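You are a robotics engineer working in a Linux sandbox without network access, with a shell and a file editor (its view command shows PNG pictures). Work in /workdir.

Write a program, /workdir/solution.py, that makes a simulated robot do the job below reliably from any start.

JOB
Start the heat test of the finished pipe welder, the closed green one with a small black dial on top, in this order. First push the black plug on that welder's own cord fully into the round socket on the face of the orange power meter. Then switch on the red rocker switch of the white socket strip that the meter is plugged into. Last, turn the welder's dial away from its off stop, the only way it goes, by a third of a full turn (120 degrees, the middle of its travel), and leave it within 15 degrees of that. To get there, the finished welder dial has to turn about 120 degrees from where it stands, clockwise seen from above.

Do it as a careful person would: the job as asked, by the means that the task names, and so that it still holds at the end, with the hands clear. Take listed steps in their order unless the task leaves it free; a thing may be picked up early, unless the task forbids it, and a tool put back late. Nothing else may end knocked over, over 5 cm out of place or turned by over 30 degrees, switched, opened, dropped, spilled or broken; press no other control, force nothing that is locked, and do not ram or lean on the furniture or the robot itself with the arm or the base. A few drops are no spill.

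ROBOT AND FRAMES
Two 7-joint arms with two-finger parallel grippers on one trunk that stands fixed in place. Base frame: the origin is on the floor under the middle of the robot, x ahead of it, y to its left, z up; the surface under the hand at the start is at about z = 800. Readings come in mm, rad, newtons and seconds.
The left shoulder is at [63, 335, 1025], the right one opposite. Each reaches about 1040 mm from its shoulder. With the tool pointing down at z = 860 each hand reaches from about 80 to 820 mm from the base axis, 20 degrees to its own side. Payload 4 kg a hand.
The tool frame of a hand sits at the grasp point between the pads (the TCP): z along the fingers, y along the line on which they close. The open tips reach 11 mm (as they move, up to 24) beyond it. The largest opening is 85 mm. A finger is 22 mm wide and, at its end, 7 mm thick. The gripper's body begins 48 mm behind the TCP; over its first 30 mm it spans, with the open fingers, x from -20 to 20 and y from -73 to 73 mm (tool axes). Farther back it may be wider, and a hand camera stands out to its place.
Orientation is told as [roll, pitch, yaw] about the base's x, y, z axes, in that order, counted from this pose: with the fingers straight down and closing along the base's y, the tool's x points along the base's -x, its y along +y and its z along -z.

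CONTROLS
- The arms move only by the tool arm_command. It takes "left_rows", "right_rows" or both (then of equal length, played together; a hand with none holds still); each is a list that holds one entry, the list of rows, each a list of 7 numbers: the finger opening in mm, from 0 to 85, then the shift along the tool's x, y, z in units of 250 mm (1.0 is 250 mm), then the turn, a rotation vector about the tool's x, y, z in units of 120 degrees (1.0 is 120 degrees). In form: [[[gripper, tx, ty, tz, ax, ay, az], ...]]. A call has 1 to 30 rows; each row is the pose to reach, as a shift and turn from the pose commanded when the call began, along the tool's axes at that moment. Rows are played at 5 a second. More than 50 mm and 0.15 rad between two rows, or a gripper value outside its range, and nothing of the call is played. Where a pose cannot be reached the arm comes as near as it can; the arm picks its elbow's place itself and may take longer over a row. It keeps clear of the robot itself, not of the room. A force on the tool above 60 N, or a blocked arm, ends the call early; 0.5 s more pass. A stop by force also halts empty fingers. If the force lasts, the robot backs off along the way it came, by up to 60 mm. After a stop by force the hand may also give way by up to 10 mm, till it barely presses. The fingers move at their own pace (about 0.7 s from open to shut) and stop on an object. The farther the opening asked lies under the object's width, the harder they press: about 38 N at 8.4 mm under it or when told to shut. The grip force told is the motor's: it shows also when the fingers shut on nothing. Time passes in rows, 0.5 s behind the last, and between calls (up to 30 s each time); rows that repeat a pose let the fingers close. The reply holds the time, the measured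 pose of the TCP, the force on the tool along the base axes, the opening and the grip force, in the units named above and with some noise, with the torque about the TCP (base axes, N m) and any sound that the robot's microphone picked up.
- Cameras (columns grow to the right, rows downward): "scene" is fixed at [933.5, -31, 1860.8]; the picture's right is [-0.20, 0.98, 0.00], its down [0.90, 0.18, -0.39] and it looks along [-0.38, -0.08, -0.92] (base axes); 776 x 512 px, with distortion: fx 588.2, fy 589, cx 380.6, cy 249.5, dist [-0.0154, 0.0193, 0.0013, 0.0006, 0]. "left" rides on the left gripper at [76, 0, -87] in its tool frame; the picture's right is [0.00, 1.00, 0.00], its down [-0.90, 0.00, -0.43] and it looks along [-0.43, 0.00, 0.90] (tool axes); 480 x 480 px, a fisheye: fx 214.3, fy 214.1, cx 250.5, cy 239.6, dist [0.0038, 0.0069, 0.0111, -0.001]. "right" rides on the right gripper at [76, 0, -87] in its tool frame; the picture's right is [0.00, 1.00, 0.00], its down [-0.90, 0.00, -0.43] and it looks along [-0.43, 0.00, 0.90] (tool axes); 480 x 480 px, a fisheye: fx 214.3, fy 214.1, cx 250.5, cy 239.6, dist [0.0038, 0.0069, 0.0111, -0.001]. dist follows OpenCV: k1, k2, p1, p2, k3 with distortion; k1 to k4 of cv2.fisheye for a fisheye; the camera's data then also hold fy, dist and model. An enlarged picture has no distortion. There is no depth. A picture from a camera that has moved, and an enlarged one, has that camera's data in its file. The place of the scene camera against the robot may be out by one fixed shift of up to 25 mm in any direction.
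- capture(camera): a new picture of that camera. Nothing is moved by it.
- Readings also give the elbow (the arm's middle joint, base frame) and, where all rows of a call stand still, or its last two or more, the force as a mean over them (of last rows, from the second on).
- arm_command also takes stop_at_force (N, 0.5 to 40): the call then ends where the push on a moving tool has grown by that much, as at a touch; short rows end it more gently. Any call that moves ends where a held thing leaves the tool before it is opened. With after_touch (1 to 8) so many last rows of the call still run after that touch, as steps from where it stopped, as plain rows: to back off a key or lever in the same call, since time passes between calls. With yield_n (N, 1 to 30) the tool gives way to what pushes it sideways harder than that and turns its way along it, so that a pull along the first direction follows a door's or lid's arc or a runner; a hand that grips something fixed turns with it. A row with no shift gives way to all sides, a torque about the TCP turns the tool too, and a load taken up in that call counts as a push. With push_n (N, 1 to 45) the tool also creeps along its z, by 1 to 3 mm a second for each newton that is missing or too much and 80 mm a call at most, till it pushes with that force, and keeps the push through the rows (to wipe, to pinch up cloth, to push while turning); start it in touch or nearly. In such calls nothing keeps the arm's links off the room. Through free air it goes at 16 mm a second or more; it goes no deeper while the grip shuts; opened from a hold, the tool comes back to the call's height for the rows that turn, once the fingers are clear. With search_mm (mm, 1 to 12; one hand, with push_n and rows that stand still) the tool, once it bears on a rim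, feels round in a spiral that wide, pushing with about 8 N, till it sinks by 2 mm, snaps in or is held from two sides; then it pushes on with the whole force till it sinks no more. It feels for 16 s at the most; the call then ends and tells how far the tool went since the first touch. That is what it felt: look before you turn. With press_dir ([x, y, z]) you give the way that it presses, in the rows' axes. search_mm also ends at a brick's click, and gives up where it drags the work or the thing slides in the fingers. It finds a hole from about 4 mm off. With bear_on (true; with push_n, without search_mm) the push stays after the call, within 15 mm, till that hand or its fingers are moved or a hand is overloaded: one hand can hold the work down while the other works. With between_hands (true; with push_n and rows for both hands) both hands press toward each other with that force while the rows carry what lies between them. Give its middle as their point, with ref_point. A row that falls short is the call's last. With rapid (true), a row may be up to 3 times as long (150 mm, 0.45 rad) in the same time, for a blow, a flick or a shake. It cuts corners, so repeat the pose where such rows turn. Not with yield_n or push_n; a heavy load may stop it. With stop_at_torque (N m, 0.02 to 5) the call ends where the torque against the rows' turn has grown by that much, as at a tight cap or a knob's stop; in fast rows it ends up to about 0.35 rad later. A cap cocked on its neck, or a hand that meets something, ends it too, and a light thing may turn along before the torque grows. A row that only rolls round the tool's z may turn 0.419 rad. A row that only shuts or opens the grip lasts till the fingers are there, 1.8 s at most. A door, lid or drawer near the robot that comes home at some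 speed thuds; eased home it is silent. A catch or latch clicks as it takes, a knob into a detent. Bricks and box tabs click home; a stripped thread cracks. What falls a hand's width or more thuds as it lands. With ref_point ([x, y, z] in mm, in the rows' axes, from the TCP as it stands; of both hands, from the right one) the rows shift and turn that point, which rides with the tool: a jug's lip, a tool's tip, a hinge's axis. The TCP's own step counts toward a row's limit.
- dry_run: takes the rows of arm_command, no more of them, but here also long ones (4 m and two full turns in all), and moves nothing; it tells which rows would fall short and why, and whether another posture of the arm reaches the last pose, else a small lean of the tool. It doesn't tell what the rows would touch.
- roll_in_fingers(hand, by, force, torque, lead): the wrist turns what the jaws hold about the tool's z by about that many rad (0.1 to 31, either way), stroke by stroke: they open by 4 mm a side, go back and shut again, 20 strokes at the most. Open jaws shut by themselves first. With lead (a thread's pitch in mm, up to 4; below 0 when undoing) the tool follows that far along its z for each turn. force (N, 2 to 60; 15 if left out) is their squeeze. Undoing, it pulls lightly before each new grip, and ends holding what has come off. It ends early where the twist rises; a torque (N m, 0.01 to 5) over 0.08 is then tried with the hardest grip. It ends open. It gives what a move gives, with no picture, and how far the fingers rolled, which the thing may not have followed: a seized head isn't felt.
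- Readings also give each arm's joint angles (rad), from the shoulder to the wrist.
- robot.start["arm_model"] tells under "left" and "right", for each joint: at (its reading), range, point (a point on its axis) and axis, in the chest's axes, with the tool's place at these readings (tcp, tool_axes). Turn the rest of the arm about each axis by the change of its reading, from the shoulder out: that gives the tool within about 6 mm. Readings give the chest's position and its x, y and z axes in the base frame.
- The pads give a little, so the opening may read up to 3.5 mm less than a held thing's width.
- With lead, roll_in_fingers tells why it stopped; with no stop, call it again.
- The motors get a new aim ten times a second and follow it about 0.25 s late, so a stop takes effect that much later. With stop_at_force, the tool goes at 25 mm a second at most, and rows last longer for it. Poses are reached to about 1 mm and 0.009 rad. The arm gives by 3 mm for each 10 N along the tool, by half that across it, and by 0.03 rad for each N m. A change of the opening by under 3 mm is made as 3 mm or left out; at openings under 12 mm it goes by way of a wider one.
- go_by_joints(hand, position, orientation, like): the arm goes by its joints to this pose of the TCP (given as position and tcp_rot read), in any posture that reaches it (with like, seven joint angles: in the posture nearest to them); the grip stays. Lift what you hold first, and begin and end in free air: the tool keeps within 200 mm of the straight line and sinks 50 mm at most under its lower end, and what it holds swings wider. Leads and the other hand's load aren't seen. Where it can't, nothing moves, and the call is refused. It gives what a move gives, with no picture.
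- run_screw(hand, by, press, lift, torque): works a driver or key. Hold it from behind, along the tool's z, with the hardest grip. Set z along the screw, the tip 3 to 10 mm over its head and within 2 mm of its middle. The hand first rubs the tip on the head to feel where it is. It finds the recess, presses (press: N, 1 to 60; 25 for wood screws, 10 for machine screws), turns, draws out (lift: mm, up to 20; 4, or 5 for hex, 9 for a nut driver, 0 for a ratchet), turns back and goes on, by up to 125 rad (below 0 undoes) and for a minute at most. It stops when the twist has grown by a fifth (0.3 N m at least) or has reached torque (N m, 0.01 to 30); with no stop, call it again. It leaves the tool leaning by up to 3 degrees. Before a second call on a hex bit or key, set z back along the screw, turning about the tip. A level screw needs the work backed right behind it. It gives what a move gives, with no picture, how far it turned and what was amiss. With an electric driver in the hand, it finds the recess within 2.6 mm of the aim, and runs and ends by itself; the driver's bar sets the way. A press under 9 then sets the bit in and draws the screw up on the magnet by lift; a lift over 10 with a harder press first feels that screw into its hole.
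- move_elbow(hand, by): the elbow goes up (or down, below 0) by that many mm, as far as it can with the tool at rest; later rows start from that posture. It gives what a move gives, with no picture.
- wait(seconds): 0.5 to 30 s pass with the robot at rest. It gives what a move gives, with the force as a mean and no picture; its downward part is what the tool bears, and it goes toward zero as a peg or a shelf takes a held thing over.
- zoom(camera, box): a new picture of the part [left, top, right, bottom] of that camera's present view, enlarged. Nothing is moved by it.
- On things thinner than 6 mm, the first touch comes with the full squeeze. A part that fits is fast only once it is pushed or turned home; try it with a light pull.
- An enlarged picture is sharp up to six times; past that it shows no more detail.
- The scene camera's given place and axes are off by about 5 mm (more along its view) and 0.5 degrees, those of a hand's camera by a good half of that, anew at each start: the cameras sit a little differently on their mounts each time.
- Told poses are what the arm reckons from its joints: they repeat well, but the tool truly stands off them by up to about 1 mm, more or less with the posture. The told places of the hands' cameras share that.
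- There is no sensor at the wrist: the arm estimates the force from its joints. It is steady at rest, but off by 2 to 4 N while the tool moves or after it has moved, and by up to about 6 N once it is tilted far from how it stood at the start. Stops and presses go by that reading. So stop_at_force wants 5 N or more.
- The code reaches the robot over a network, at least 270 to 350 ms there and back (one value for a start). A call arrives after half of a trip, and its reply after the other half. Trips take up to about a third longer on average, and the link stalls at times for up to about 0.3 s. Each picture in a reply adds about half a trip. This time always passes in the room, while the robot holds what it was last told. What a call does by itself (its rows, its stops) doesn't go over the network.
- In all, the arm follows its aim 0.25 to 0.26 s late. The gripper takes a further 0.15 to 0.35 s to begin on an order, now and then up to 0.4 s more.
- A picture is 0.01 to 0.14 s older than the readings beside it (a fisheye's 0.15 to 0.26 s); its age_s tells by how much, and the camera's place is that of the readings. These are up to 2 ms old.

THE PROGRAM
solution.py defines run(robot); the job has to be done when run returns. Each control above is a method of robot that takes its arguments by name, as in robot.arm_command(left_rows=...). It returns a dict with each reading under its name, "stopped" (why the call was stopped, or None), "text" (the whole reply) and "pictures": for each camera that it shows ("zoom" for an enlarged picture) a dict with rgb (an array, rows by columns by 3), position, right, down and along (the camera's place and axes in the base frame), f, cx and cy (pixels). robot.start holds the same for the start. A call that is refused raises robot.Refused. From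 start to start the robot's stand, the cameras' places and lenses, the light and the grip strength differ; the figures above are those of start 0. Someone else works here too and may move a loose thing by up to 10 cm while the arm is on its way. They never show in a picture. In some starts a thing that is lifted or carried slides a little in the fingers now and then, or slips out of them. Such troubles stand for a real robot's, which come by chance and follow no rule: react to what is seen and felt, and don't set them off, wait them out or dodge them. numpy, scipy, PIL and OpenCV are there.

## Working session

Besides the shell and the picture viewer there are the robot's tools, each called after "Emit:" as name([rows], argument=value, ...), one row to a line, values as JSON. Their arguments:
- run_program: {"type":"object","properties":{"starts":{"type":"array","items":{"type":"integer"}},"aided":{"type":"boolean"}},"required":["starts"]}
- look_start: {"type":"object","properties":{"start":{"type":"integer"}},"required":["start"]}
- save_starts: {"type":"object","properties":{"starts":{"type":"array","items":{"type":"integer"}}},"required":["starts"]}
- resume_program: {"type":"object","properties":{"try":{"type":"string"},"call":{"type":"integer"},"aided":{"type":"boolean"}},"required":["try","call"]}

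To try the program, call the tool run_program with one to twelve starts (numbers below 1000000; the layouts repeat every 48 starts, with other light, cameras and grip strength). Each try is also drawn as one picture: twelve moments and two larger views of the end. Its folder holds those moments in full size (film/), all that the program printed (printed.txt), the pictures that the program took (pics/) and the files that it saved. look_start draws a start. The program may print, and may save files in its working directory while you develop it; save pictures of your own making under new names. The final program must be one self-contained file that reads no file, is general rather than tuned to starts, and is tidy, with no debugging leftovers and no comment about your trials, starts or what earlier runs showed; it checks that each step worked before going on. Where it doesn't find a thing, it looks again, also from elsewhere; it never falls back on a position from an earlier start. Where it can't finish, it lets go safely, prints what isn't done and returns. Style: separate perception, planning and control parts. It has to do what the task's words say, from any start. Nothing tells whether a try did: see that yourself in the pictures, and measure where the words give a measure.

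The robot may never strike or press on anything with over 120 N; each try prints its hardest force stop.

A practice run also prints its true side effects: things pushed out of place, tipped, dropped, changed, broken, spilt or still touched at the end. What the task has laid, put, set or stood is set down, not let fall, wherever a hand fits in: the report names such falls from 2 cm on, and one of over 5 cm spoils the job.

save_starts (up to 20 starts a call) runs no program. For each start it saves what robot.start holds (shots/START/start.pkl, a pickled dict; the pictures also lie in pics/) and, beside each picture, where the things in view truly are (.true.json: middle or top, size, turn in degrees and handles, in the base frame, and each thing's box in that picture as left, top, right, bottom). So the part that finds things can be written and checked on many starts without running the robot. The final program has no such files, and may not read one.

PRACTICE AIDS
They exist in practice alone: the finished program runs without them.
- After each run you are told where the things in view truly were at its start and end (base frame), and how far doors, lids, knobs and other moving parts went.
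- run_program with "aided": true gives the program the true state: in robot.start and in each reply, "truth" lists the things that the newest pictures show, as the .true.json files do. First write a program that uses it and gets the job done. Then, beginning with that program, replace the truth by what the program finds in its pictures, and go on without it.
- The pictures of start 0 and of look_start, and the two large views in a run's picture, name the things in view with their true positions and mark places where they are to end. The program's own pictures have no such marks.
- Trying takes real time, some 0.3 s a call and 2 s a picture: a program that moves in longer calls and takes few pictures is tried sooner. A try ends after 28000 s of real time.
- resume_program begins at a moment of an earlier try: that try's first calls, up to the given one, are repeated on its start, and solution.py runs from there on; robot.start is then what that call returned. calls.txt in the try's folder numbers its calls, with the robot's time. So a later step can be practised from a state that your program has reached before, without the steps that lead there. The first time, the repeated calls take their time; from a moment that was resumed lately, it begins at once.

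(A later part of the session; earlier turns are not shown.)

View /workdir/dev/a.png

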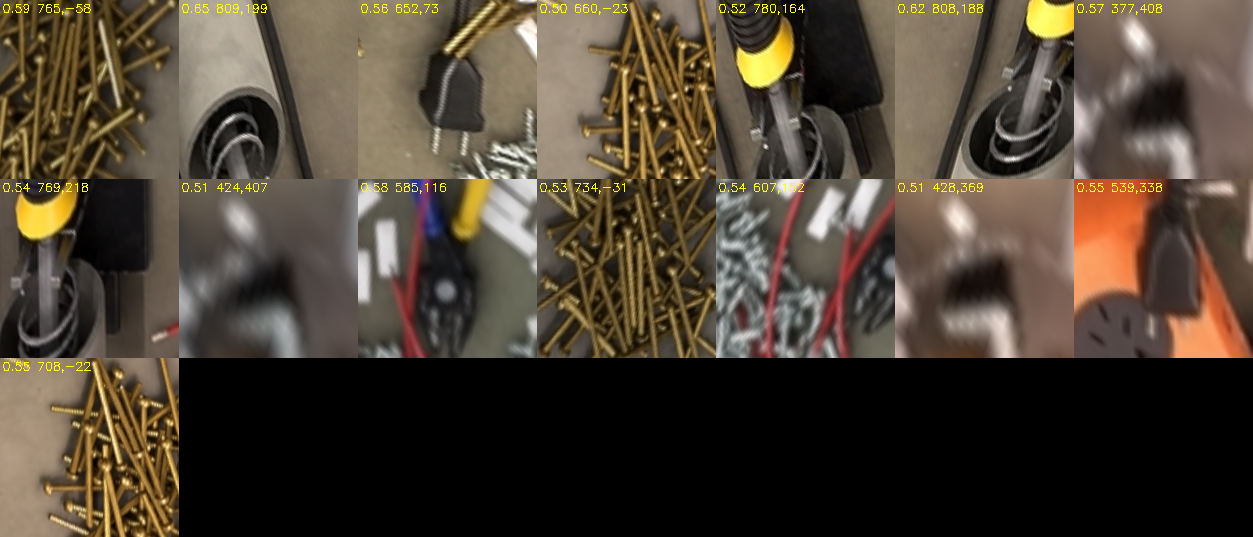

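```bash
cd /workdir && ls && wc -l src/*.py && cat build.sh && cat src/a_head.py src/b0_view.py
```

```text
__pycache__
build.sh
dev
pics
runs
shots
solution.py
src
start0
   78 src/a_head.py
  285 src/b0_view.py
  236 src/b1_perception.py
  196 src/c_plan.py
  156 src/d_control.py
  333 src/e_job.py
 1284 total
#!/bin/sh
# build.sh        -> final program;  build.sh dev [extra.py] -> with logging
cd /workdir
cat src/a_head.py src/b0_view.py src/b1_perception.py src/c_plan.py src/d_control.py src/e_job.py > solution.py
if [ "$1" = dev ]; then shift; cat dev/harness.py dev/trace.py "$@" >> solution.py; fi
python -m pyflakes solution.py 2>/dev/null; python -m py_compile solution.py
"""Starts the heat test of the pipe welder: plug in, switch the strip on, turn the dial.

Parts: geometry, perception (pictures -> poses of things), planning (poses of things ->
poses of the hands), control (poses of the hands -> robot calls) and the job itself.
Lengths are in mm, angles in degrees, forces in N.
"""
from dataclasses import dataclass, replace
from itertools import product

import cv2
import numpy as np
from scipy.ndimage import map_coordinates
from scipy.optimize import minimize
from scipy.sparse import coo_matrix
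from scipy.sparse.csgraph import dijkstra
from scipy.spatial.transform import Rotation


class JobError(Exception):
    """A step cannot be completed."""


# ======================================================================================
# Geometry
# ======================================================================================

UP = np.array([0.0, 0.0, 1.0])
TOOL_DOWN = np.diag([-1.0, 1.0, -1.0])
BENCH_Z = 800.0


def wrap(angle):
    return (angle + 180.0) % 360.0 - 180.0


def toward(heading):
    """The level unit vector with this heading."""
    return np.array([np.cos(np.radians(heading)), np.sin(np.radians(heading)), 0.0])


def heading_of(vector):
    return float(np.degrees(np.arctan2(vector[1], vector[0])))


def level_distance(a, b):
    return float(np.hypot(a[0] - b[0], a[1] - b[1]))


def at_height(point, z):
    return np.array([point[0], point[1], z], float)


def turned(axis, angle):
    return Rotation.from_euler(axis, angle, degrees=True).as_matrix()


@dataclass(frozen=True)
class Pose:
    """A tool pose. The camera's side faces `heading`, the fingers lean that way by `lean`,
    and `cant` is a further small turn about the base axes (a rotation vector)."""
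    position: np.ndarray
    heading: float
    lean: float = 0.0
    cant: tuple = (0.0, 0.0, 0.0)

    @property
    def axes(self):
        upright = turned("z", self.heading + 180) @ turned("y", self.lean) @ TOOL_DOWN
        return Rotation.from_rotvec(self.cant, degrees=True).as_matrix() @ upright

    def shifted(self, by):
        return replace(self, position=self.position + by)

    def blend(self, other, share):
        def mix(a, b):
            return np.asarray(a) + share * (np.asarray(b) - np.asarray(a))
        return Pose(mix(self.position, other.position), float(mix(self.heading, other.heading)),
                    float(mix(self.lean, other.lean)), tuple(mix(self.cant, other.cant)))


# ======================================================================================
# Perception: pictures
# ======================================================================================

def brightness(rgb):
    """Log of the strongest colour, so that differences do not depend on the exposure."""
    return np.log(rgb.max(axis=-1) + 12.0)


def ramp(value, low, high):
    return np.clip((value - low) / (high - low), 0, 1)


def greenness(rgb):
    """Colours are told by differences, which outlast glare better than ratios do."""
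    red, green, blue = np.moveaxis(rgb, -1, 0)
    return ramp(green - np.maximum(red, blue), 8, 30)


def orangeness(rgb):
    red, green, blue = np.moveaxis(rgb, -1, 0)
    return ramp(np.minimum(red - green, 3 * (green - blue) + 15), 18, 50)


def redness(rgb):
    red, green, blue = np.moveaxis(rgb, -1, 0)
    return ramp(red - green - 2 * np.maximum(green - blue, 0), 25, 70)


def is_grey(rgb):
    return np.ptp(rgb, axis=-1) < 0.3 * rgb.max(axis=-1) + 12


class View:
    """A picture with its camera; `shift` corrects the camera's told place."""

    def __init__(self, picture, shift=0.0):
        self.picture = picture
        self.rgb = np.asarray(picture["rgb"], np.float32)
        self.origin = np.asarray(picture["position"], float) + shift
        self.axes = np.array([picture["right"], picture["down"], picture["along"]], float)

    def project(self, points):
        """Columns and rows of base points (any leading shape)."""
        local = (points - self.origin) @ self.axes.T
        x, y, z = local[..., 0], local[..., 1], local[..., 2]
        k = self.picture.get("dist")
        if self.picture.get("model") == "fisheye":
            radius = np.maximum(np.hypot(x, y), 1e-9)
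            angle = np.arctan2(radius, z)
            scale = angle * np.polyval([k[3], k[2], k[1], k[0], 1], angle ** 2) / radius
        else:
            scale = 1 / np.maximum(z, 1.0)
            if k is not None:
                scale = scale * np.polyval([k[4], k[1], k[0], 1], np.minimum((x * x + y * y) * scale ** 2, 1.5))
        focal = self.picture["f"]
        return (self.picture["cx"] + focal * x * scale,
                self.picture["cy"] + self.picture.get("fy", focal) * y * scale)

    def in_red(self):
        return View(dict(self.picture, rgb=self.rgb[..., [0, 0, 0]], position=self.origin))

    def ray_to(self, point):
        return (point - self.origin) / np.linalg.norm(point - self.origin)

    def pixels_per_mm(self, point):
        return self.picture["f"] / np.linalg.norm(point - self.origin)

    def box_around(self, target, radius):
        """The zoom box that holds a ball around the target."""
        height, width = self.rgb.shape[:2]
        half = int(np.clip(radius * self.pixels_per_mm(target), width / 12, min(height, width) / 2))
        column, row = self.project(target)
        column, row = int(np.clip(column, half, width - half)), int(np.clip(row, half, height - half))
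        return [column - half, row - half, column + half, row + half]


class Chart:
    """A view redrawn from straight above on the level plane through `centre`.
    Rows run along the base's x (turned by `heading`), columns along its y."""

    def __init__(self, view, centre, half, cell, heading=0.0):
        self.cell, self.sight = cell, view.ray_to(centre)
        self.axes = np.array([toward(heading), toward(heading + 90)])
        offsets = np.arange(-half, half + cell / 2, cell)
        self.points = centre + offsets[:, None, None] * self.axes[0] + offsets[None, :, None] * self.axes[1]
        columns, rows = (part.astype(np.float32) for part in view.project(self.points))
        source = cv2.GaussianBlur(view.rgb, (0, 0), max(0.3, 0.4 * cell * view.pixels_per_mm(centre)))
        self.rgb = cv2.remap(source, columns, rows, cv2.INTER_LINEAR, borderMode=cv2.BORDER_REPLICATE)
        height, width = view.rgb.shape[:2]
        self.seen = (columns >= 0) & (columns <= width - 1) & (rows >= 0) & (rows <= height - 1)
        if view.picture.get("model") == "fisheye":
            self.seen &= np.hypot(columns - view.picture["cx"], rows - view.picture["cy"]) < 0.48 * height

    def distance_from(self, point):
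        return np.hypot(self.points[..., 0] - point[0], self.points[..., 1] - point[1])

    def cell_at(self, point):
        cell = np.round(self.axes @ (point - self.points[0, 0]) / self.cell).astype(int)
        return tuple(np.clip(cell, 0, len(self.seen) - 1))

    def brush(self, radius, hole=-1.0):
        offsets = np.arange(-int(radius / self.cell), int(radius / self.cell) + 1) * self.cell
        distance = np.hypot(offsets[:, None], offsets[None, :])
        return ((distance <= radius) & (distance > hole)).astype(np.uint8)

    def mean(self, values, radius, hole=-1.0):
        """For each cell, the mean over the disc or ring around it."""
        brush = self.brush(radius, hole).astype(np.float32)
        return cv2.filter2D((values * self.seen).astype(np.float32), -1, brush / brush.sum(),
                            borderType=cv2.BORDER_CONSTANT)

    def match(self, outline, step):
        """For each cell, how well the outline's edges fit there at best, and at which heading."""
        slopes = np.array(np.gradient(cv2.GaussianBlur(brightness(self.rgb), (0, 0), 0.9)))
        slopes *= self.seen / (np.hypot(*slopes) + 0.05)
        best, headings = np.full(self.seen.shape, -1.0), np.zeros(self.seen.shape)
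        for heading in np.arange(0, 360, step):
            points, normals = (part @ turned("z", heading).T for part in (outline.points, outline.normals))
            cells = np.round((points - points[:, 2:] * self.sight / self.sight[2])[:, :2] / self.cell).astype(int)
            half, score = np.abs(cells).max(), 0.0
            for axis in (0, 1):
                kernel = np.zeros((2 * half + 1, 2 * half + 1), np.float32)
                np.add.at(kernel, tuple((cells + half).T), normals[:, axis] / len(points))
                score = score + cv2.filter2D(slopes[axis], -1, kernel, borderType=cv2.BORDER_CONSTANT)
            headings[score > best] = heading
            best = np.maximum(best, score)
        return best, headings

    def peaks(self, score, least, apart, count=4):
        """The cells of the best separate peaks."""
        score, found = np.where(self.seen, score, -1.0), []
        while len(found) < count and score.max() > least:
            found.append(np.unravel_index(np.argmax(score), score.shape))
            score[self.distance_from(self.points[found[-1]]) < apart] = -1.0
        return found


# ======================================================================================
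# Perception: fitting outlines
# ======================================================================================

@dataclass(frozen=True)
class Found:
    """Where a thing is: its origin, its own axes (columns) and how well its outline matched."""
    origin: np.ndarray
    axes: np.ndarray
    score: float = 0.0

    @property
    def heading(self):
        return heading_of(self.axes[:, 0])

    def point(self, x=0.0, y=0.0, z=0.0):
        return self.origin + self.axes @ [x, y, z]

    def within(self, frame):
        """This pose as seen from another frame."""
        return Found(frame.axes.T @ (self.origin - frame.origin), frame.axes.T @ self.axes)

    def carried_by(self, frame):
        """This pose, given within the frame, as seen from the base."""
        return Found(frame.point(*self.origin), frame.axes @ self.axes)


class Outline:
    """Samples along a thing's edges, in the thing's own axes. Each has the direction of its
    brighter side, the room on its dark and bright sides, and whether the contrast may flip."""

    def __init__(self):
        self.samples = np.zeros((0, 9))

    points = property(lambda self: self.samples[:, 0:3])
    normals = property(lambda self: self.samples[:, 3:6])

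    def _add(self, points, normals, room, either):
        columns = [np.broadcast_to(part, (len(points), np.shape(part)[-1]))
                   for part in (points, normals, room, [either])]
        self.samples = np.vstack([self.samples, np.hstack(columns)])
        return self

    def edge(self, start, end, bright, count, room=(9, 9), either=False, mirrored=False):
        """A straight edge; `mirrored` adds its twin on the other side of y = 0."""
        along = np.subtract(end, start) / np.linalg.norm(np.subtract(end, start))
        normal = bright - np.dot(bright, along) * along
        points = np.linspace(start, end, 2 * count + 1)[1::2]
        for flip in ([1, 1, 1], [1, -1, 1])[:1 + mirrored]:
            self._add(points * flip, normal / np.linalg.norm(normal) * flip, room, either)
        return self

    def bar(self, centre, heading, length, width, counts, dark=True, mirrored=False):
        """A level rectangle; `counts` are the samples on each long and each short side."""
        along, across = toward(heading), toward(heading + 90)
        for out, run, depth, span, count in zip((across, along), (along, across), (width, length),
                                                (length, width), counts):
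            for sign in (1, -1):
                middle = centre + sign * out * depth / 2
                self.edge(middle - run * span / 2, middle + run * span / 2, sign * out * (1 if dark else -1),
                          count, room=(depth / 2, 9) if dark else (9, depth / 2), mirrored=mirrored)
        return self

    def dark_disc(self, centre, radius, count):
        normals = np.array([toward(angle) for angle in np.arange(count) * 360 / count])
        return self._add(centre + radius * normals, normals, (radius, 9), False)

    def contrasts(self, view, image, origins, axes, reach):
        """The brightness step across each sample, for each of several placings."""
        values = []
        for column, sign in ((7, 1), (6, -1)):
            probes = self.points + sign * self.normals * np.minimum(reach, self.samples[:, column:column + 1])
            columns, rows = view.project(origins[:, None] + probes @ axes.transpose(0, 2, 1))
            values.append(map_coordinates(image, [rows, columns], order=1, mode="nearest"))
        steps = values[0] - values[1]
        return np.where(self.samples[:, 8] > 0, np.abs(steps), steps)


def fit(view, outline, guess, shifts, turns=(), reaches=(1.2, 0.6, 0.3)):
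    """Moves the guess by up to each of `shifts` and turns it by up to each of the rotation
    vectors `turns`, either way, until the outline lies on the picture's edges."""
    moves = np.array([[*shift, 0, 0, 0] for shift in shifts] + [[0, 0, 0, *turn] for turn in turns], float)

    def placings(amounts):
        change = np.atleast_2d(amounts) @ moves
        return (guess.origin + change[:, :3],
                Rotation.from_rotvec(change[:, 3:], degrees=True).as_matrix() @ guess.axes)

    def pixels(amounts):
        origins, axes = placings(amounts)
        return np.stack(view.project(origins[:, None] + outline.points @ axes.transpose(0, 2, 1)), -1)

    scale = view.pixels_per_mm(guess.origin)
    travel = np.linalg.norm(pixels(np.eye(len(moves))) - pixels(np.zeros(len(moves))), axis=-1).max(axis=1) / scale
    levels = [(cv2.GaussianBlur(brightness(view.rgb), (0, 0), max(0.6, 0.5 * reach * scale)),
               max(reach, 0.8 / scale)) for reach in reaches]

    def scores(amounts, level):
        image, reach = levels[level]
        return np.tanh(outline.contrasts(view, image, *placings(amounts), reach) / 0.45).mean(axis=1)

    def refined(amounts, level):
        simplex = np.vstack([amounts, amounts + np.diag(0.5 * levels[level][1] / travel)])
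        result = minimize(lambda a: np.sum(np.maximum(np.abs(a) - 1.2, 0)) - scores(a, level)[0], amounts,
                          method="Nelder-Mead", options=dict(initial_simplex=simplex, xatol=2e-3, fatol=1e-4))
        return result.x

    grid = np.array(list(product(*(np.linspace(-1, 1, 2 * int(t / reaches[0] + 0.99) + 1) for t in travel))))
    coarse = np.concatenate([scores(part, 0) for part in np.array_split(grid, len(grid) // 2000 + 1)])
    tries = []
    for _ in range(3):
        amounts = grid[np.argmax(coarse)]
        coarse[np.abs((grid - amounts) * travel).max(axis=1) < 1.6 * reaches[0]] = -1
        for level in range(len(levels)):
            amounts = refined(amounts, level)
        tries.append(amounts)
    final = scores(np.array(tries), len(levels) - 1)
    origins, axes = placings(tries[int(np.argmax(final))])
    return Found(origins[0], axes[0], float(final.max()))


def rate(view, outline, found, reach):
    """How well the outline lies on the picture's edges at this placing."""
    return fit(view, outline, found, [reach / 2 * axis for axis in found.axes.T[:2]], reaches=(reach,)).score


def level_shifts(span):
    return [span * toward(0), span * toward(90)]


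def sight_shifts(view, point, across, depth):
    """Shifts across and along the line of sight."""
    ray = view.ray_to(point)
    sideways = np.cross(view.axes[1], ray)
    sideways /= np.linalg.norm(sideways)
    return [across * sideways, across * np.cross(ray, sideways), depth * ray]


def find(view, outline, near, radius, cell):
    """The best level placing of the outline within the radius of a point, at that point's height."""
    chart = Chart(view, near, radius + np.abs(outline.points).max() * 1.3, cell)
    score, headings = chart.match(outline, 4)
    best = np.unravel_index(np.argmax(np.where(chart.distance_from(near) <= radius, score, -1)), score.shape)
    guess = Found(chart.points[best], turned("z", headings[best]))
    return fit(view, outline, guess, level_shifts(2 * cell), [4 * UP], (cell, cell / 2))
```

```bash
cd /workdir && cat src/b1_perception.py
```

```text
# ======================================================================================
# Perception: the shapes of the things
# ======================================================================================

X, Y = toward(0), toward(90)
PLUG_WIDTH, PIN_LENGTH, PIN_PITCH, RIDGE_WIDTH = 24.0, 16.0, 12.7, 7.0
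PLUG_Z, SOCKET_Z, ROCKER_Z, WELDER_Z = (BENCH_Z + height for height in (8.0, 57.0, 25.0, 46.0))
PIN_SIDES = ((PIN_PITCH / 2 - 0.75, Y), (PIN_PITCH / 2 + 0.75, -Y))
STANDING = np.column_stack([-UP, -Y, -X])


def finger_outline(opening):
    tip, inner = 18.8, opening / 2 - 0.4
    return (Outline()
            .edge([-11, inner, tip - 25], [-11, inner, tip], -Y, 12, mirrored=True)
            .edge([-9, inner, tip], [9, inner, tip], -Y, 10, mirrored=True)
            .edge([9.7, inner, tip], [9.7, inner + 7, tip], UP, 10, either=True, mirrored=True))


def socket_outline(keys):
    """The meter's face; origin between the two straight slots, x away from the display."""
    outline = (Outline().dark_disc(7 * X, 22.0, 48)
               .bar(PIN_PITCH / 2 * Y, 0, 8.6, 2.4, (4, 2), mirrored=True)
               .bar(13.7 * X + 6.45 * Y, 30, 7.2, 1.9, (3, 2), mirrored=True)
               .bar(22 * X, 0, 7.1, 1.9, (3, 2)))
    for y in (-23.3, -6.0, 11.4, 28.7) if keys else ():
        outline.dark_disc(np.array([-34.7, y, 0]), 5.6, 8)
    return outline


def rocker_outline():
    """The red rocker in its dark frame, x along the way it rocks."""
    return Outline().bar(0 * X, 0, 26.2, 22.4, (12, 10)).bar(2 * UP, 0, 19.8, 17.5, (8, 6), dark=False)


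def welder_outline():
    """The welder's top with its dial and screw holes; origin under the dial, x toward the heating plate."""
    outline = Outline().dark_disc(4 * UP, 11.1, 30)
    for x, y in ((0, -48.5), (-14, 36.5), (14.5, 36)):
        outline.dark_disc(np.array([x, y, -1]), 3.6, 10)
    return outline


def pointer_outline():
    return Outline().bar(7.6 * X, 0, 6.2, 1.2, (10, 2), dark=False)


def body_outline(front_z=0.0):
    """The plug's body; origin in the middle of its face, x along the pins, y across them."""
    outline = Outline().edge([0, -10, front_z], [0, 10, front_z], X, 8)
    side = [(-1, 12), (-6.5, 12), (-10, 10.2), (-22, 9.6), (-29, 4.6), (-42, 3.5)]
    for (x0, y0), (x1, y1) in zip(side, side[1:]):
        outline.edge([x0, y0, 0], [x1, y1, 0], Y, int((x0 - x1) / 2.5) + 1, room=(y1, 9), mirrored=True)
    return outline


def with_pins(outline):
    for y, inward in PIN_SIDES:
        outline.edge([5, y, 3], [15, y, 3], inward, 5, room=(9, 0.7), mirrored=True)
    return outline.edge([15.6, 6, 2], [15.6, 6.7, 2], -X, 2, mirrored=True)


def held_plug_outline():
    """What the hand's camera sees of the plug in its fingers: the flange, the taper and the pins."""
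    top, tip = 2.8, 14.8
    outline = (Outline().edge([0, -9.5, 8], [0, 9.5, 8], X, 14)
               .edge([-1.5, 11.9, 5], [-5, 11.9, 5], Y, 3, mirrored=True)
               .edge([-23, 8.5, 0], [-28, 4.7, 0], Y, 7, mirrored=True)
               .edge([tip, 5.8, top], [tip, 6.9, top], -X, 5, mirrored=True))
    for y, inward in PIN_SIDES:
        outline.edge([tip - 4, y, top], [tip, y, top], inward, 4, room=(9, 0.7), mirrored=True)
        outline.edge([tip - 9, y, top], [tip - 4, y, top], inward, 3, room=(9, 0.7), either=True, mirrored=True)
    return outline


# ======================================================================================
# Perception: close views (each finder gives None where the thing is not seen)
# ======================================================================================

def if_good(found, least):
    return found if found.score >= least else None


def find_fingers(view, tool, opening):
    """The tool frame as the camera sees it, which tells how far the camera sits off its told place."""
    shifts = sight_shifts(view, tool.point(z=20), 9, 14)
    return if_good(fit(view, finger_outline(opening), tool, shifts, reaches=(1.0, 0.5, 0.25)), 0.35)


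def find_plug(view, near, radius):
    rough = find(view, with_pins(body_outline()), near, radius, 0.8)
    front_z = 7.0 if view.ray_to(rough.origin) @ rough.axes[:, 0] > 0 else -7.0
    plug = fit(view, with_pins(body_outline(front_z)), rough,
               [6 * rough.axes[:, 0], 1.5 * rough.axes[:, 1]], [4 * UP], (0.8, 0.4))
    parts = rate(view, body_outline(front_z), plug, 0.8), rate(view, with_pins(Outline()), plug, 0.6)
    return if_good(replace(plug, score=min(np.mean(parts), min(parts) + 0.2)), 0.5)


def find_held_plug(view, expected):
    """The plug between the pads, where it may have slid, tipped and swung from its expected pose.
    The bare pins mirror the orange meter, so they stand out best in red."""
    across, ray = expected.axes[:, 1], view.ray_to(expected.origin)
    shifts = [3.5 * across, 14 * np.cross(ray, across), 14 * ray]
    turns = [35 * across, 4 * expected.axes[:, 2]]
    return if_good(fit(view.in_red(), held_plug_outline(), expected, shifts, turns, (1.2, 0.6, 0.25)), 0.6)


def find_socket(view, near, radius):
    return if_good(find(view, socket_outline(keys=True), at_height(near, SOCKET_Z), radius, 0.9), 0.5)


def refind_socket(view, socket):
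    """The socket, with its distance from the camera measured as well."""
    shifts = sight_shifts(view, socket.origin, 6, 10)
    return if_good(fit(view, socket_outline(keys=False), socket, shifts, [4 * UP]), 0.5)


def plug_gap(view, socket):
    """How far the face of the plug that stands in the socket is above it."""
    socket = fit(view, socket_outline(keys=True), socket, sight_shifts(view, socket.origin, 4, 5))
    standing = Found(socket.point(z=5), socket.axes @ STANDING)
    plug = fit(view, body_outline(7.5), standing, [9 * UP, 1.5 * socket.axes[:, 1]], reaches=(0.8, 0.4))
    return float(plug.origin[2] - socket.origin[2]) if plug.score > 0.45 else None


def display_is_on(view, socket):
    """Whether the meter's display holds dark digits."""
    chart = Chart(view, socket.point(-58.2, 1.6), 24, 0.4, socket.heading)
    face = brightness(chart.rgb[len(chart.rgb) // 2 + np.arange(-18, 19)])
    return np.percentile(face, 70) - np.percentile(face, 7) > 0.6


def find_rocker(view, near, radius):
    """The rocker, its x toward the end marked with the bar, which is narrower than the ring."""
    rocker = find(view, rocker_outline(), at_height(near, ROCKER_Z), radius, 0.6)
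    face = Chart(view, rocker.point(z=2.5), 8.4, 0.2, rocker.heading).rgb[:, 17:-17]
    if redness(face).mean() < 0.3:
        return None
    white = face[..., 1:].mean(axis=-1)
    widths = [np.nonzero(end >= (np.median(end) + end.max()) / 2)[1].std() for end in (white[:35], white[-35:])]
    return if_good(replace(rocker, axes=rocker.axes @ turned("z", 180 * (widths[0] < widths[1]))), 0.4)


def find_welder(view, near, radius):
    """The closed welder: its case holds a dial with a pointer."""
    welder = if_good(find(view, welder_outline(), at_height(near, WELDER_Z), radius, 0.8), 0.45)
    return welder if welder and find_pointer(view, welder) else None


def find_pointer(view, welder):
    return if_good(find(view, pointer_outline(), welder.point(z=11), 2.0, 0.3), 0.35)


def lamp_is_lit(view, welder):
    """Whether the welder's red heating lamp outshines the green case."""
    lamp = welder.point(-15.5, -37)
    chart = Chart(view, lamp, 8, 0.4)
    return np.percentile(chart.rgb[chart.distance_from(lamp) < 3.5][:, 0], 80) > 0.8 * np.median(chart.rgb[..., 1])


# ======================================================================================
# Perception: overviews
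# ======================================================================================

def bench_chart(view, z):
    return Chart(view, np.array([600.0, 0.0, z]), 680, 2.0)


def ringed_spots(view, z, ring_colour, radii, dark_core):
    """The likeliest places where a ring of a colour holds a core that lacks it."""
    chart, (core, inner, outer) = bench_chart(view, z), radii
    colour, image = ring_colour(chart.rgb), brightness(chart.rgb)
    score = chart.mean(1 - colour, core) * chart.mean(colour, outer, inner)
    if dark_core:
        score *= ramp(chart.mean(image, outer, inner) - chart.mean(image, core), -0.4, 0.4).clip(0.5)
    return [chart.points[cell] for cell in chart.peaks(score, 0.25, 40, 3)]


def socket_spots(view):
    return ringed_spots(view, SOCKET_Z, orangeness, (18, 26, 34), dark_core=True)


def dial_spots(view):
    return ringed_spots(view, WELDER_Z, greenness, (9, 14, 22), dark_core=True)


def rocker_spots(view):
    return ringed_spots(view, ROCKER_Z, lambda rgb: 1 - redness(rgb), (7, 14, 24), dark_core=False)


class BenchMap:
    """What an overview shows lying on the bench: cords and free room."""

    def __init__(self, view):
        self.chart = bench_chart(view, BENCH_Z + 3)
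        self.image = brightness(self.chart.rgb)
        self.shade = cv2.medianBlur((40 * self.image).astype(np.uint8), 31) / 40 - self.image
        bare = (np.abs(self.shade) < 0.2) & self.chart.seen & is_grey(self.chart.rgb * [0.85, 1, 1])
        bare = cv2.morphologyEx(bare.astype(np.uint8), cv2.MORPH_CLOSE, np.ones((2, 2), np.uint8))
        self.clearances = self.chart.cell * cv2.distanceTransform(bare, cv2.DIST_L2, 5)

    def _cheapest_ways(self, cost, sources):
        index = np.arange(cost.size).reshape(cost.shape)
        neighbours = (index[1:, 1:-1], index[:-1, 2:], index[1:, 2:], index[1:, :-2])
        starts, ends = np.tile(index[:-1, 1:-1].ravel(), 4), np.concatenate([part.ravel() for part in neighbours])
        lengths = self.chart.cell * np.repeat([1, 1, 2 ** 0.5, 2 ** 0.5], len(starts) // 4)
        graph = coo_matrix((lengths * (cost.flat[starts] + cost.flat[ends]) / 2, (starts, ends)), (cost.size,) * 2)
        return np.minimum(dijkstra(graph.tocsr(), False, index[sources], min_only=True), 1e6).reshape(cost.shape)

    def trace_cord(self, welder, largest_gap=45.0):
        """For each cell on the cord that leaves the welder's handle, its length up to there; elsewhere -1."""
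        thin = cv2.morphologyEx(self.image, cv2.MORPH_BLACKHAT, self.chart.brush(16))
        cord = np.clip(np.minimum(thin, self.shade) / 0.25, 0, 1) * self.chart.seen
        handle_end = self.chart.distance_from(welder.point(-150, -21)) < 25
        gaps, with_length = (self._cheapest_ways((1 - cord) ** 2 + toll, handle_end) for toll in (0.001, 0.011))
        return np.where((cord > 0.7) & (gaps < largest_gap), (with_length - gaps) / 0.01, -1.0)

    def places_along(self, trace, apart):
        """Places that cover the traced cord, from its far end."""
        return [at_height(self.chart.points[cell], PLUG_Z) for cell in self.chart.peaks(trace, 0, apart, 14)]

    def is_on_cord(self, trace, plug):
        return trace[self.chart.distance_from(plug.point(-45)) < 25].max(initial=-1) > 0

    def clearance_at(self, point):
        """The distance from a point to the nearest thing on the bench."""
        return float(self.clearances[self.chart.cell_at(point)])

    def looks_same(self, other, point):
        """Whether both maps show the same at this point."""
        def patch(bench, half):
            row, column = bench.chart.cell_at(point)
            return cv2.getRectSubPix(bench.image, (2 * half + 1,) * 2, (float(column), float(row)))
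        return cv2.matchTemplate(patch(other, 14), patch(self, 11), cv2.TM_CCOEFF_NORMED).max() > 0.85
```

```bash
cd /workdir && cat src/c_plan.py src/d_control.py
```

```text
# ======================================================================================
# Planning: reach
# ======================================================================================

SHOULDERS = {"left": np.array([60.0, 330.0, 1025.0]), "right": np.array([60.0, -330.0, 1025.0])}
WRIST_LENGTH = 310.0
EASY_REACH, FULL_REACH = 705.0, 724.0
CLEAR_Z = 1000.0


def wrist_offset(side, pose):
    return pose.position - WRIST_LENGTH * pose.axes[:, 2] - SHOULDERS[side]


def stretch(side, pose):
    """How far the wrist is from the shoulder in this pose."""
    return float(np.linalg.norm(wrist_offset(side, pose)))


def drawn_in(side, pose, reach=EASY_REACH):
    """The pose, drawn level toward the shoulder until the elbow stays bent."""
    offset = wrist_offset(side, pose)
    radius = np.hypot(*offset[:2])
    allowed = np.sqrt(max(reach ** 2 - offset[2] ** 2, 200.0 ** 2))
    return pose if radius <= allowed else pose.shifted(at_height(offset, 0) * (allowed / radius - 1))


def canted_in(side, pose):
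    """The pose with the tool tipped away from the shoulder as far as the reach needs."""
    outward = toward(heading_of(pose.position - SHOULDERS[side]))
    for angle in range(13):
        canted = replace(pose, cant=tuple(angle * np.cross(outward, UP)))
        if stretch(side, canted) <= FULL_REACH - 4:
            break
    return canted


def unwound(side, pose):
    """The pose with its heading taken within the range of the wrist's roll."""
    bearing = heading_of(wrist_offset(side, pose))
    return replace(pose, heading=bearing + float(np.clip(wrap(pose.heading - bearing), -168, 168)))


def raised(side, pose):
    return drawn_in(side, pose.shifted(max(CLEAR_Z - pose.position[2], 0) * UP))


def placing(pose, tool_point):
    """The pose moved so that this point of the tool is where the TCP was."""
    return pose.shifted(-pose.axes @ tool_point)


def on_side(side, x, y, z, lean=0.0):
    return Pose(np.array([x, y * np.sign(SHOULDERS[side][1]), z], float), 0.0, lean)


def rest_pose(side):
    return on_side(side, 480, 500, 1080)


def vantages(side):
    return [on_side(side, 530, 320, 1160), on_side(side, 600, 80, 1120, 12), on_side(side, 480, 480, 1120, 18)]


def top_view(side, point, height):
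    """A pose from which the hand's camera looks nearly straight down on the point."""
    return drawn_in(side, Pose(point + [-30, 0, height], 0.0, 22.0))


# ======================================================================================
# Planning: the plug
# ======================================================================================
# The socket faces up and the plug lies flat. So the left hand, which alone reaches the
# socket, takes the plug leaning far forward and tips it upright on the way. That grip
# needs reach and free bench, so the plug is first laid ready with a steep grip.

READY_LEAN, STEEP_LEANS, STEEPEST_BACK_LEAN = 63.0, (12.0, 25.0, 40.0), -46.0
LAYING_HEADING, SPRUNG_HEADING = 5.0, 16.0  # the cord turns the plug a little once it is let go


def grasp_pose(side, plug, lean, skews=(0, -4, 4, -8, 8, -12, 12)):
    """The flatter the hand, the farther back it grips, to keep the fingertips behind the plug's face.
    Where the reach needs it the hand comes in a little askew; the closing pads square the plug up."""
    flatness = lean / READY_LEAN
    point = plug.point(-12 - 10 * flatness, 0, 4.7 + 2 * flatness)
    poses = [unwound(side, placing(Pose(point, plug.heading + skew, lean), 14 * UP)) for skew in skews]
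    return min(poses, key=lambda pose: max(stretch(side, pose), EASY_REACH))


def gripped(plug, grasp):
    """The plug's pose in the tool's frame once the pads have shut on it."""
    tool = Found(grasp.position, grasp.axes)
    return Found(plug.within(tool).origin * [1, 0, 1], tool.axes.T @ turned("z", grasp.heading))


def lying(point, heading):
    return Found(at_height(point, PLUG_Z), turned("z", heading))


def room_for_hand(bench, plug):
    return min(bench.clearance_at(plug.point(-back)) for back in (15, 65))


def ready_place(bench, plug):
    """The free place near the plug from which the left hand can take it."""
    def merit(place):
        sprung = grasp_pose("left", lying(place.origin, SPRUNG_HEADING), READY_LEAN, skews=(0,))
        room = room_for_hand(bench, place)
        if room < 30 or stretch("left", sprung) > EASY_REACH:
            return -np.inf
        return min(room, 55) - 0.1 * level_distance(place.origin, plug.origin)

    offsets = np.arange(-256, 257, 8)
    best = max((lying(plug.origin + [x, y, 0], LAYING_HEADING) for x, y in product(offsets, offsets)), key=merit)
    return best if np.isfinite(merit(best)) else None


def allowing_for_spring(place, plug):
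    """The place turned against the way that the cord has turned the plug laid on it."""
    return lying(place.origin, float(np.clip(place.heading + wrap(SPRUNG_HEADING - plug.heading), -25, 25)))


def lies_ready(bench, plug):
    return (room_for_hand(bench, plug) > 25 and abs(wrap(plug.heading - SPRUNG_HEADING)) < 30
            and stretch("left", grasp_pose("left", plug, READY_LEAN)) < FULL_REACH - 4)


def steep_grip(plug, place):
    """The hand and lean that reach both the plug and the place."""
    for lean in STEEP_LEANS:
        need, side = min((max(stretch(side, grasp_pose(side, end, lean)) for end in (plug, place)), side)
                         for side in SHOULDERS)
        if need < FULL_REACH - 4:
            return side, lean
    raise JobError("the plug lies out of reach")


def level_lean(held):
    """The hand's lean at which the held plug (given in the tool's frame) is level."""
    return float(np.degrees(np.arctan2(held.axes[2, 0], held.axes[0, 0])))


def laying_pose(side, held, place):
    pose = Pose(place.point(z=0.5), place.heading, min(level_lean(held), READY_LEAN))
    return unwound(side, placing(pose, held.origin))


def pins_pose(held, socket, height, ahead=0.0):
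    """The left hand's pose with the pins pointing down, their tips at this height over the slots."""
    lean = max(level_lean(held) - 90, STEEPEST_BACK_LEAN)
    pose = Pose(socket.point(-ahead, 0, height), socket.heading + 180, lean)
    pose = replace(pose, cant=tuple(np.degrees(held.axes[1, 0]) * np.cross(UP, pose.axes[:, 1])))
    return unwound("left", placing(pose, held.point(PIN_LENGTH)))


def same_grip(held, other):
    return (np.linalg.norm(held.point(PIN_LENGTH) - other.point(PIN_LENGTH)) < 2.5
            and np.degrees(np.linalg.norm(held.axes[:, 0] - other.axes[:, 0])) < 3)


def carry_path(start, end, side):
    """An arc bowed up and away from the robot, so that the cord unfolds forward instead of
    sweeping across the things beside it; the hand turns late, when the cord is in the air."""
    path = []
    for share in np.linspace(0, 1, 7):
        position = start.blend(end, share).position + np.sin(np.pi * share) * np.array([175.0, 0.0, 95.0])
        path.append(drawn_in(side, replace(start.blend(end, share ** 3), position=position)))
    return path


# ======================================================================================
# Planning: the rocker and the dial
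# ======================================================================================

DIAL_GOAL, DIAL_TOLERANCE = 0.0, 15.0


def press_pose(rocker):
    """A corner of the left hand's shut fingertips on the rocker's raised end."""
    pose = Pose(rocker.point(9.5, 0, 5), (rocker.heading + 30) % 180 - 120, -12.0)
    return placing(pose, np.array([11.0, 0.0, 24.0]))


def dial_error(welder, pointer):
    """How far the dial still has to turn clockwise. In the middle of its travel it points at the heating plate."""
    return wrap(pointer.heading - welder.heading - DIAL_GOAL)


def dial_pose(welder, pointer):
    """The right hand's fingertips on either side of the dial's ridge, with room left to roll clockwise."""
    pose = Pose(welder.point(z=5.5), (pointer.heading + 35) % 180 - 35)
    return placing(canted_in("right", pose), 24 * UP)


# ======================================================================================
# Control
# ======================================================================================

class Link:
    """Calls the robot; keeps the newest readings and the sounds heard."""

    def __init__(self, robot):
        self.robot = robot
        self.readings = robot.start
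        self.sounds = []

    def call(self, name, **arguments):
        reply = getattr(self.robot, name)(**arguments)
        if "left_position" in reply:
            self.readings = reply
        self.sounds += [line for line in reply["text"].splitlines() if line.startswith("heard")]
        return reply

    def heard(self, word):
        return any(word in line for line in self.sounds)


class Hand:
    """One arm with its gripper and camera."""
    ROWS_PER_CALL, TURN_PER_ROW, TURN_PER_CALL = 30, 7.0, 140.0

    def __init__(self, link, side):
        self.link, self.side = link, side
        self.opening, self.home = 85.0, self.pose
        self.lens = link.readings["pictures"][side]
        self.mount = self.axes.T @ (self.lens["position"] - self.position)
        self.mount_axes = {key: self.axes.T @ self.lens[key] for key in ("right", "down", "along")}
        self.mount_error, self.mount_score = np.zeros(3), 0.0

    def _read(self, name):
        return np.array(self.link.readings[f"{self.side}_{name}"], float)

    @property
    def position(self):
        return self._read("position")

    @property
    def axes(self):
        return Rotation.from_euler("xyz", self._read("tcp_rot")).as_matrix() @ TOOL_DOWN

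    @property
    def width(self):
        return float(self._read("grip_width"))

    @property
    def frame(self):
        return Found(self.position, self.axes)

    @property
    def pose(self):
        """The measured pose, its heading unwrapped by the last joint's angle."""
        axes = self.axes
        heading = heading_of(axes[:, 1]) + 90
        lean = float(np.degrees(np.arctan2(axes[:, 2] @ toward(heading), -axes[2, 2])))
        plain = Pose(self.position, heading, lean)
        roll = np.degrees(self._read("joint angles")[6]) * (-1 if self.side == "left" else 1)
        rough = heading_of(wrist_offset(self.side, plain)) + roll
        cant = Rotation.from_matrix(axes @ plain.axes.T).as_rotvec(degrees=True)
        return Pose(self.position, rough + wrap(heading - rough), lean, tuple(cant))

    def _play(self, steps, **options):
        """Plays (shift, turn) steps given in the present tool axes."""
        rows = [[float(self.opening), *(np.asarray(shift) / 250).tolist(), *(np.asarray(turn) / 120).tolist()]
                for shift, turn in steps]
        return self.link.call("arm_command", **{f"{self.side}_rows": [rows]}, **options)

    def move(self, *goals, step=40.0, **options):
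        """Goes through the poses in straight lines; False if something stopped it."""
        path, start = [], self.pose
        for goal in goals:
            reach = max(EASY_REACH, stretch(self.side, start), stretch(self.side, goal))
            turn = (np.hypot(goal.heading - start.heading, goal.lean - start.lean)
                    + np.linalg.norm(np.subtract(goal.cant, start.cant)))
            count = int(max(np.linalg.norm(goal.position - start.position) / step, turn / self.TURN_PER_ROW)) + 1
            path += [drawn_in(self.side, start.blend(goal, (i + 1) / count), reach) for i in range(count)]
            start = goal
        while path:
            origin, axes, steps = self.position, self.axes, []
            while path and len(steps) < self.ROWS_PER_CALL:
                turn = Rotation.from_matrix(axes.T @ path[0].axes).as_rotvec(degrees=True)
                if steps and np.linalg.norm(turn) > self.TURN_PER_CALL:
                    break
                shift = axes.T @ (path[0].position - origin)
                gap = np.linalg.norm(shift - (steps[-1][0] if steps else 0))
                if gap > 48:
                    last_shift, last_turn = steps[-1] if steps else (0, 0)
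                    share = 40 / gap
                    shift, turn = last_shift + share * (shift - last_shift), last_turn + share * (turn - last_turn)
                else:
                    path.pop(0)
                steps.append((shift, turn))
            if self._play(steps, **options)["stopped"]:
                return False
        return True

    def go(self, *goals, **options):
        if not self.move(*goals, **options):
            raise JobError(f"the {self.side} arm was stopped on its way")

    def travel(self, goal):
        """Goes to a pose by way of a height that is clear of everything on the bench."""
        here, goal = self.pose, drawn_in(self.side, goal)
        if np.linalg.norm(goal.position - here.position) > 3 or not np.allclose(goal.axes, here.axes, atol=0.03):
            self.go(raised(self.side, here), raised(self.side, goal), goal)

    def go_home(self):
        self.go(raised(self.side, self.pose))
        self.opening = 85.0
        self.travel(self.home)

    def let_go(self):
        if self.opening < 30 and self.width > 2:
            self.grip(self.width + 20)

    def grip(self, opening):
        """Drives the fingers to the opening and gives the width they stop at."""
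        self.opening = opening
        self._play([(np.zeros(3), np.zeros(3))])
        return self.width

    def push(self, direction, force, rows=10, **options):
        """Stands still and pushes along a base direction with this force."""
        return self._play([(np.zeros(3), np.zeros(3))] * rows, push_n=force,
                          press_dir=(self.axes.T @ direction).tolist(), **options)

    def roll(self, angle, per_row, settle=0, **options):
        """Turns about the fingers' own line; a positive angle is clockwise seen from behind."""
        count = min(int(abs(angle) / per_row) + 1, self.ROWS_PER_CALL - settle)
        angles = [0.0] * settle + [angle * (i + 1) / count for i in range(count)]
        return self._play([(np.zeros(3), a * UP) for a in angles], **options)

    def _view(self, picture):
        return View(picture, self.axes @ self.mount_error)

    def look_around(self):
        return self._view(self.link.call("capture", camera=self.side)["pictures"][self.side])

    def look(self, target, radius):
        """An enlarged view of the ball of this radius around a base point."""
        lens = dict(self.lens, position=self.position + self.axes @ self.mount,
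                    **{key: self.axes @ axis for key, axis in self.mount_axes.items()})
        box = self._view(lens).box_around(target, radius)
        return self._view(self.link.call("zoom", camera=self.side, box=box)["pictures"]["zoom"])

    def calibrate(self):
        """Corrects the camera's told place by where it sees the hand's own fingers."""
        view = View(self.look(self.frame.point(z=15), 42).picture)
        fingers = find_fingers(view, self.frame, self.width)
        if fingers and fingers.score > self.mount_score:
            self.mount_error, self.mount_score = self.frame.within(fingers).origin, fingers.score
```

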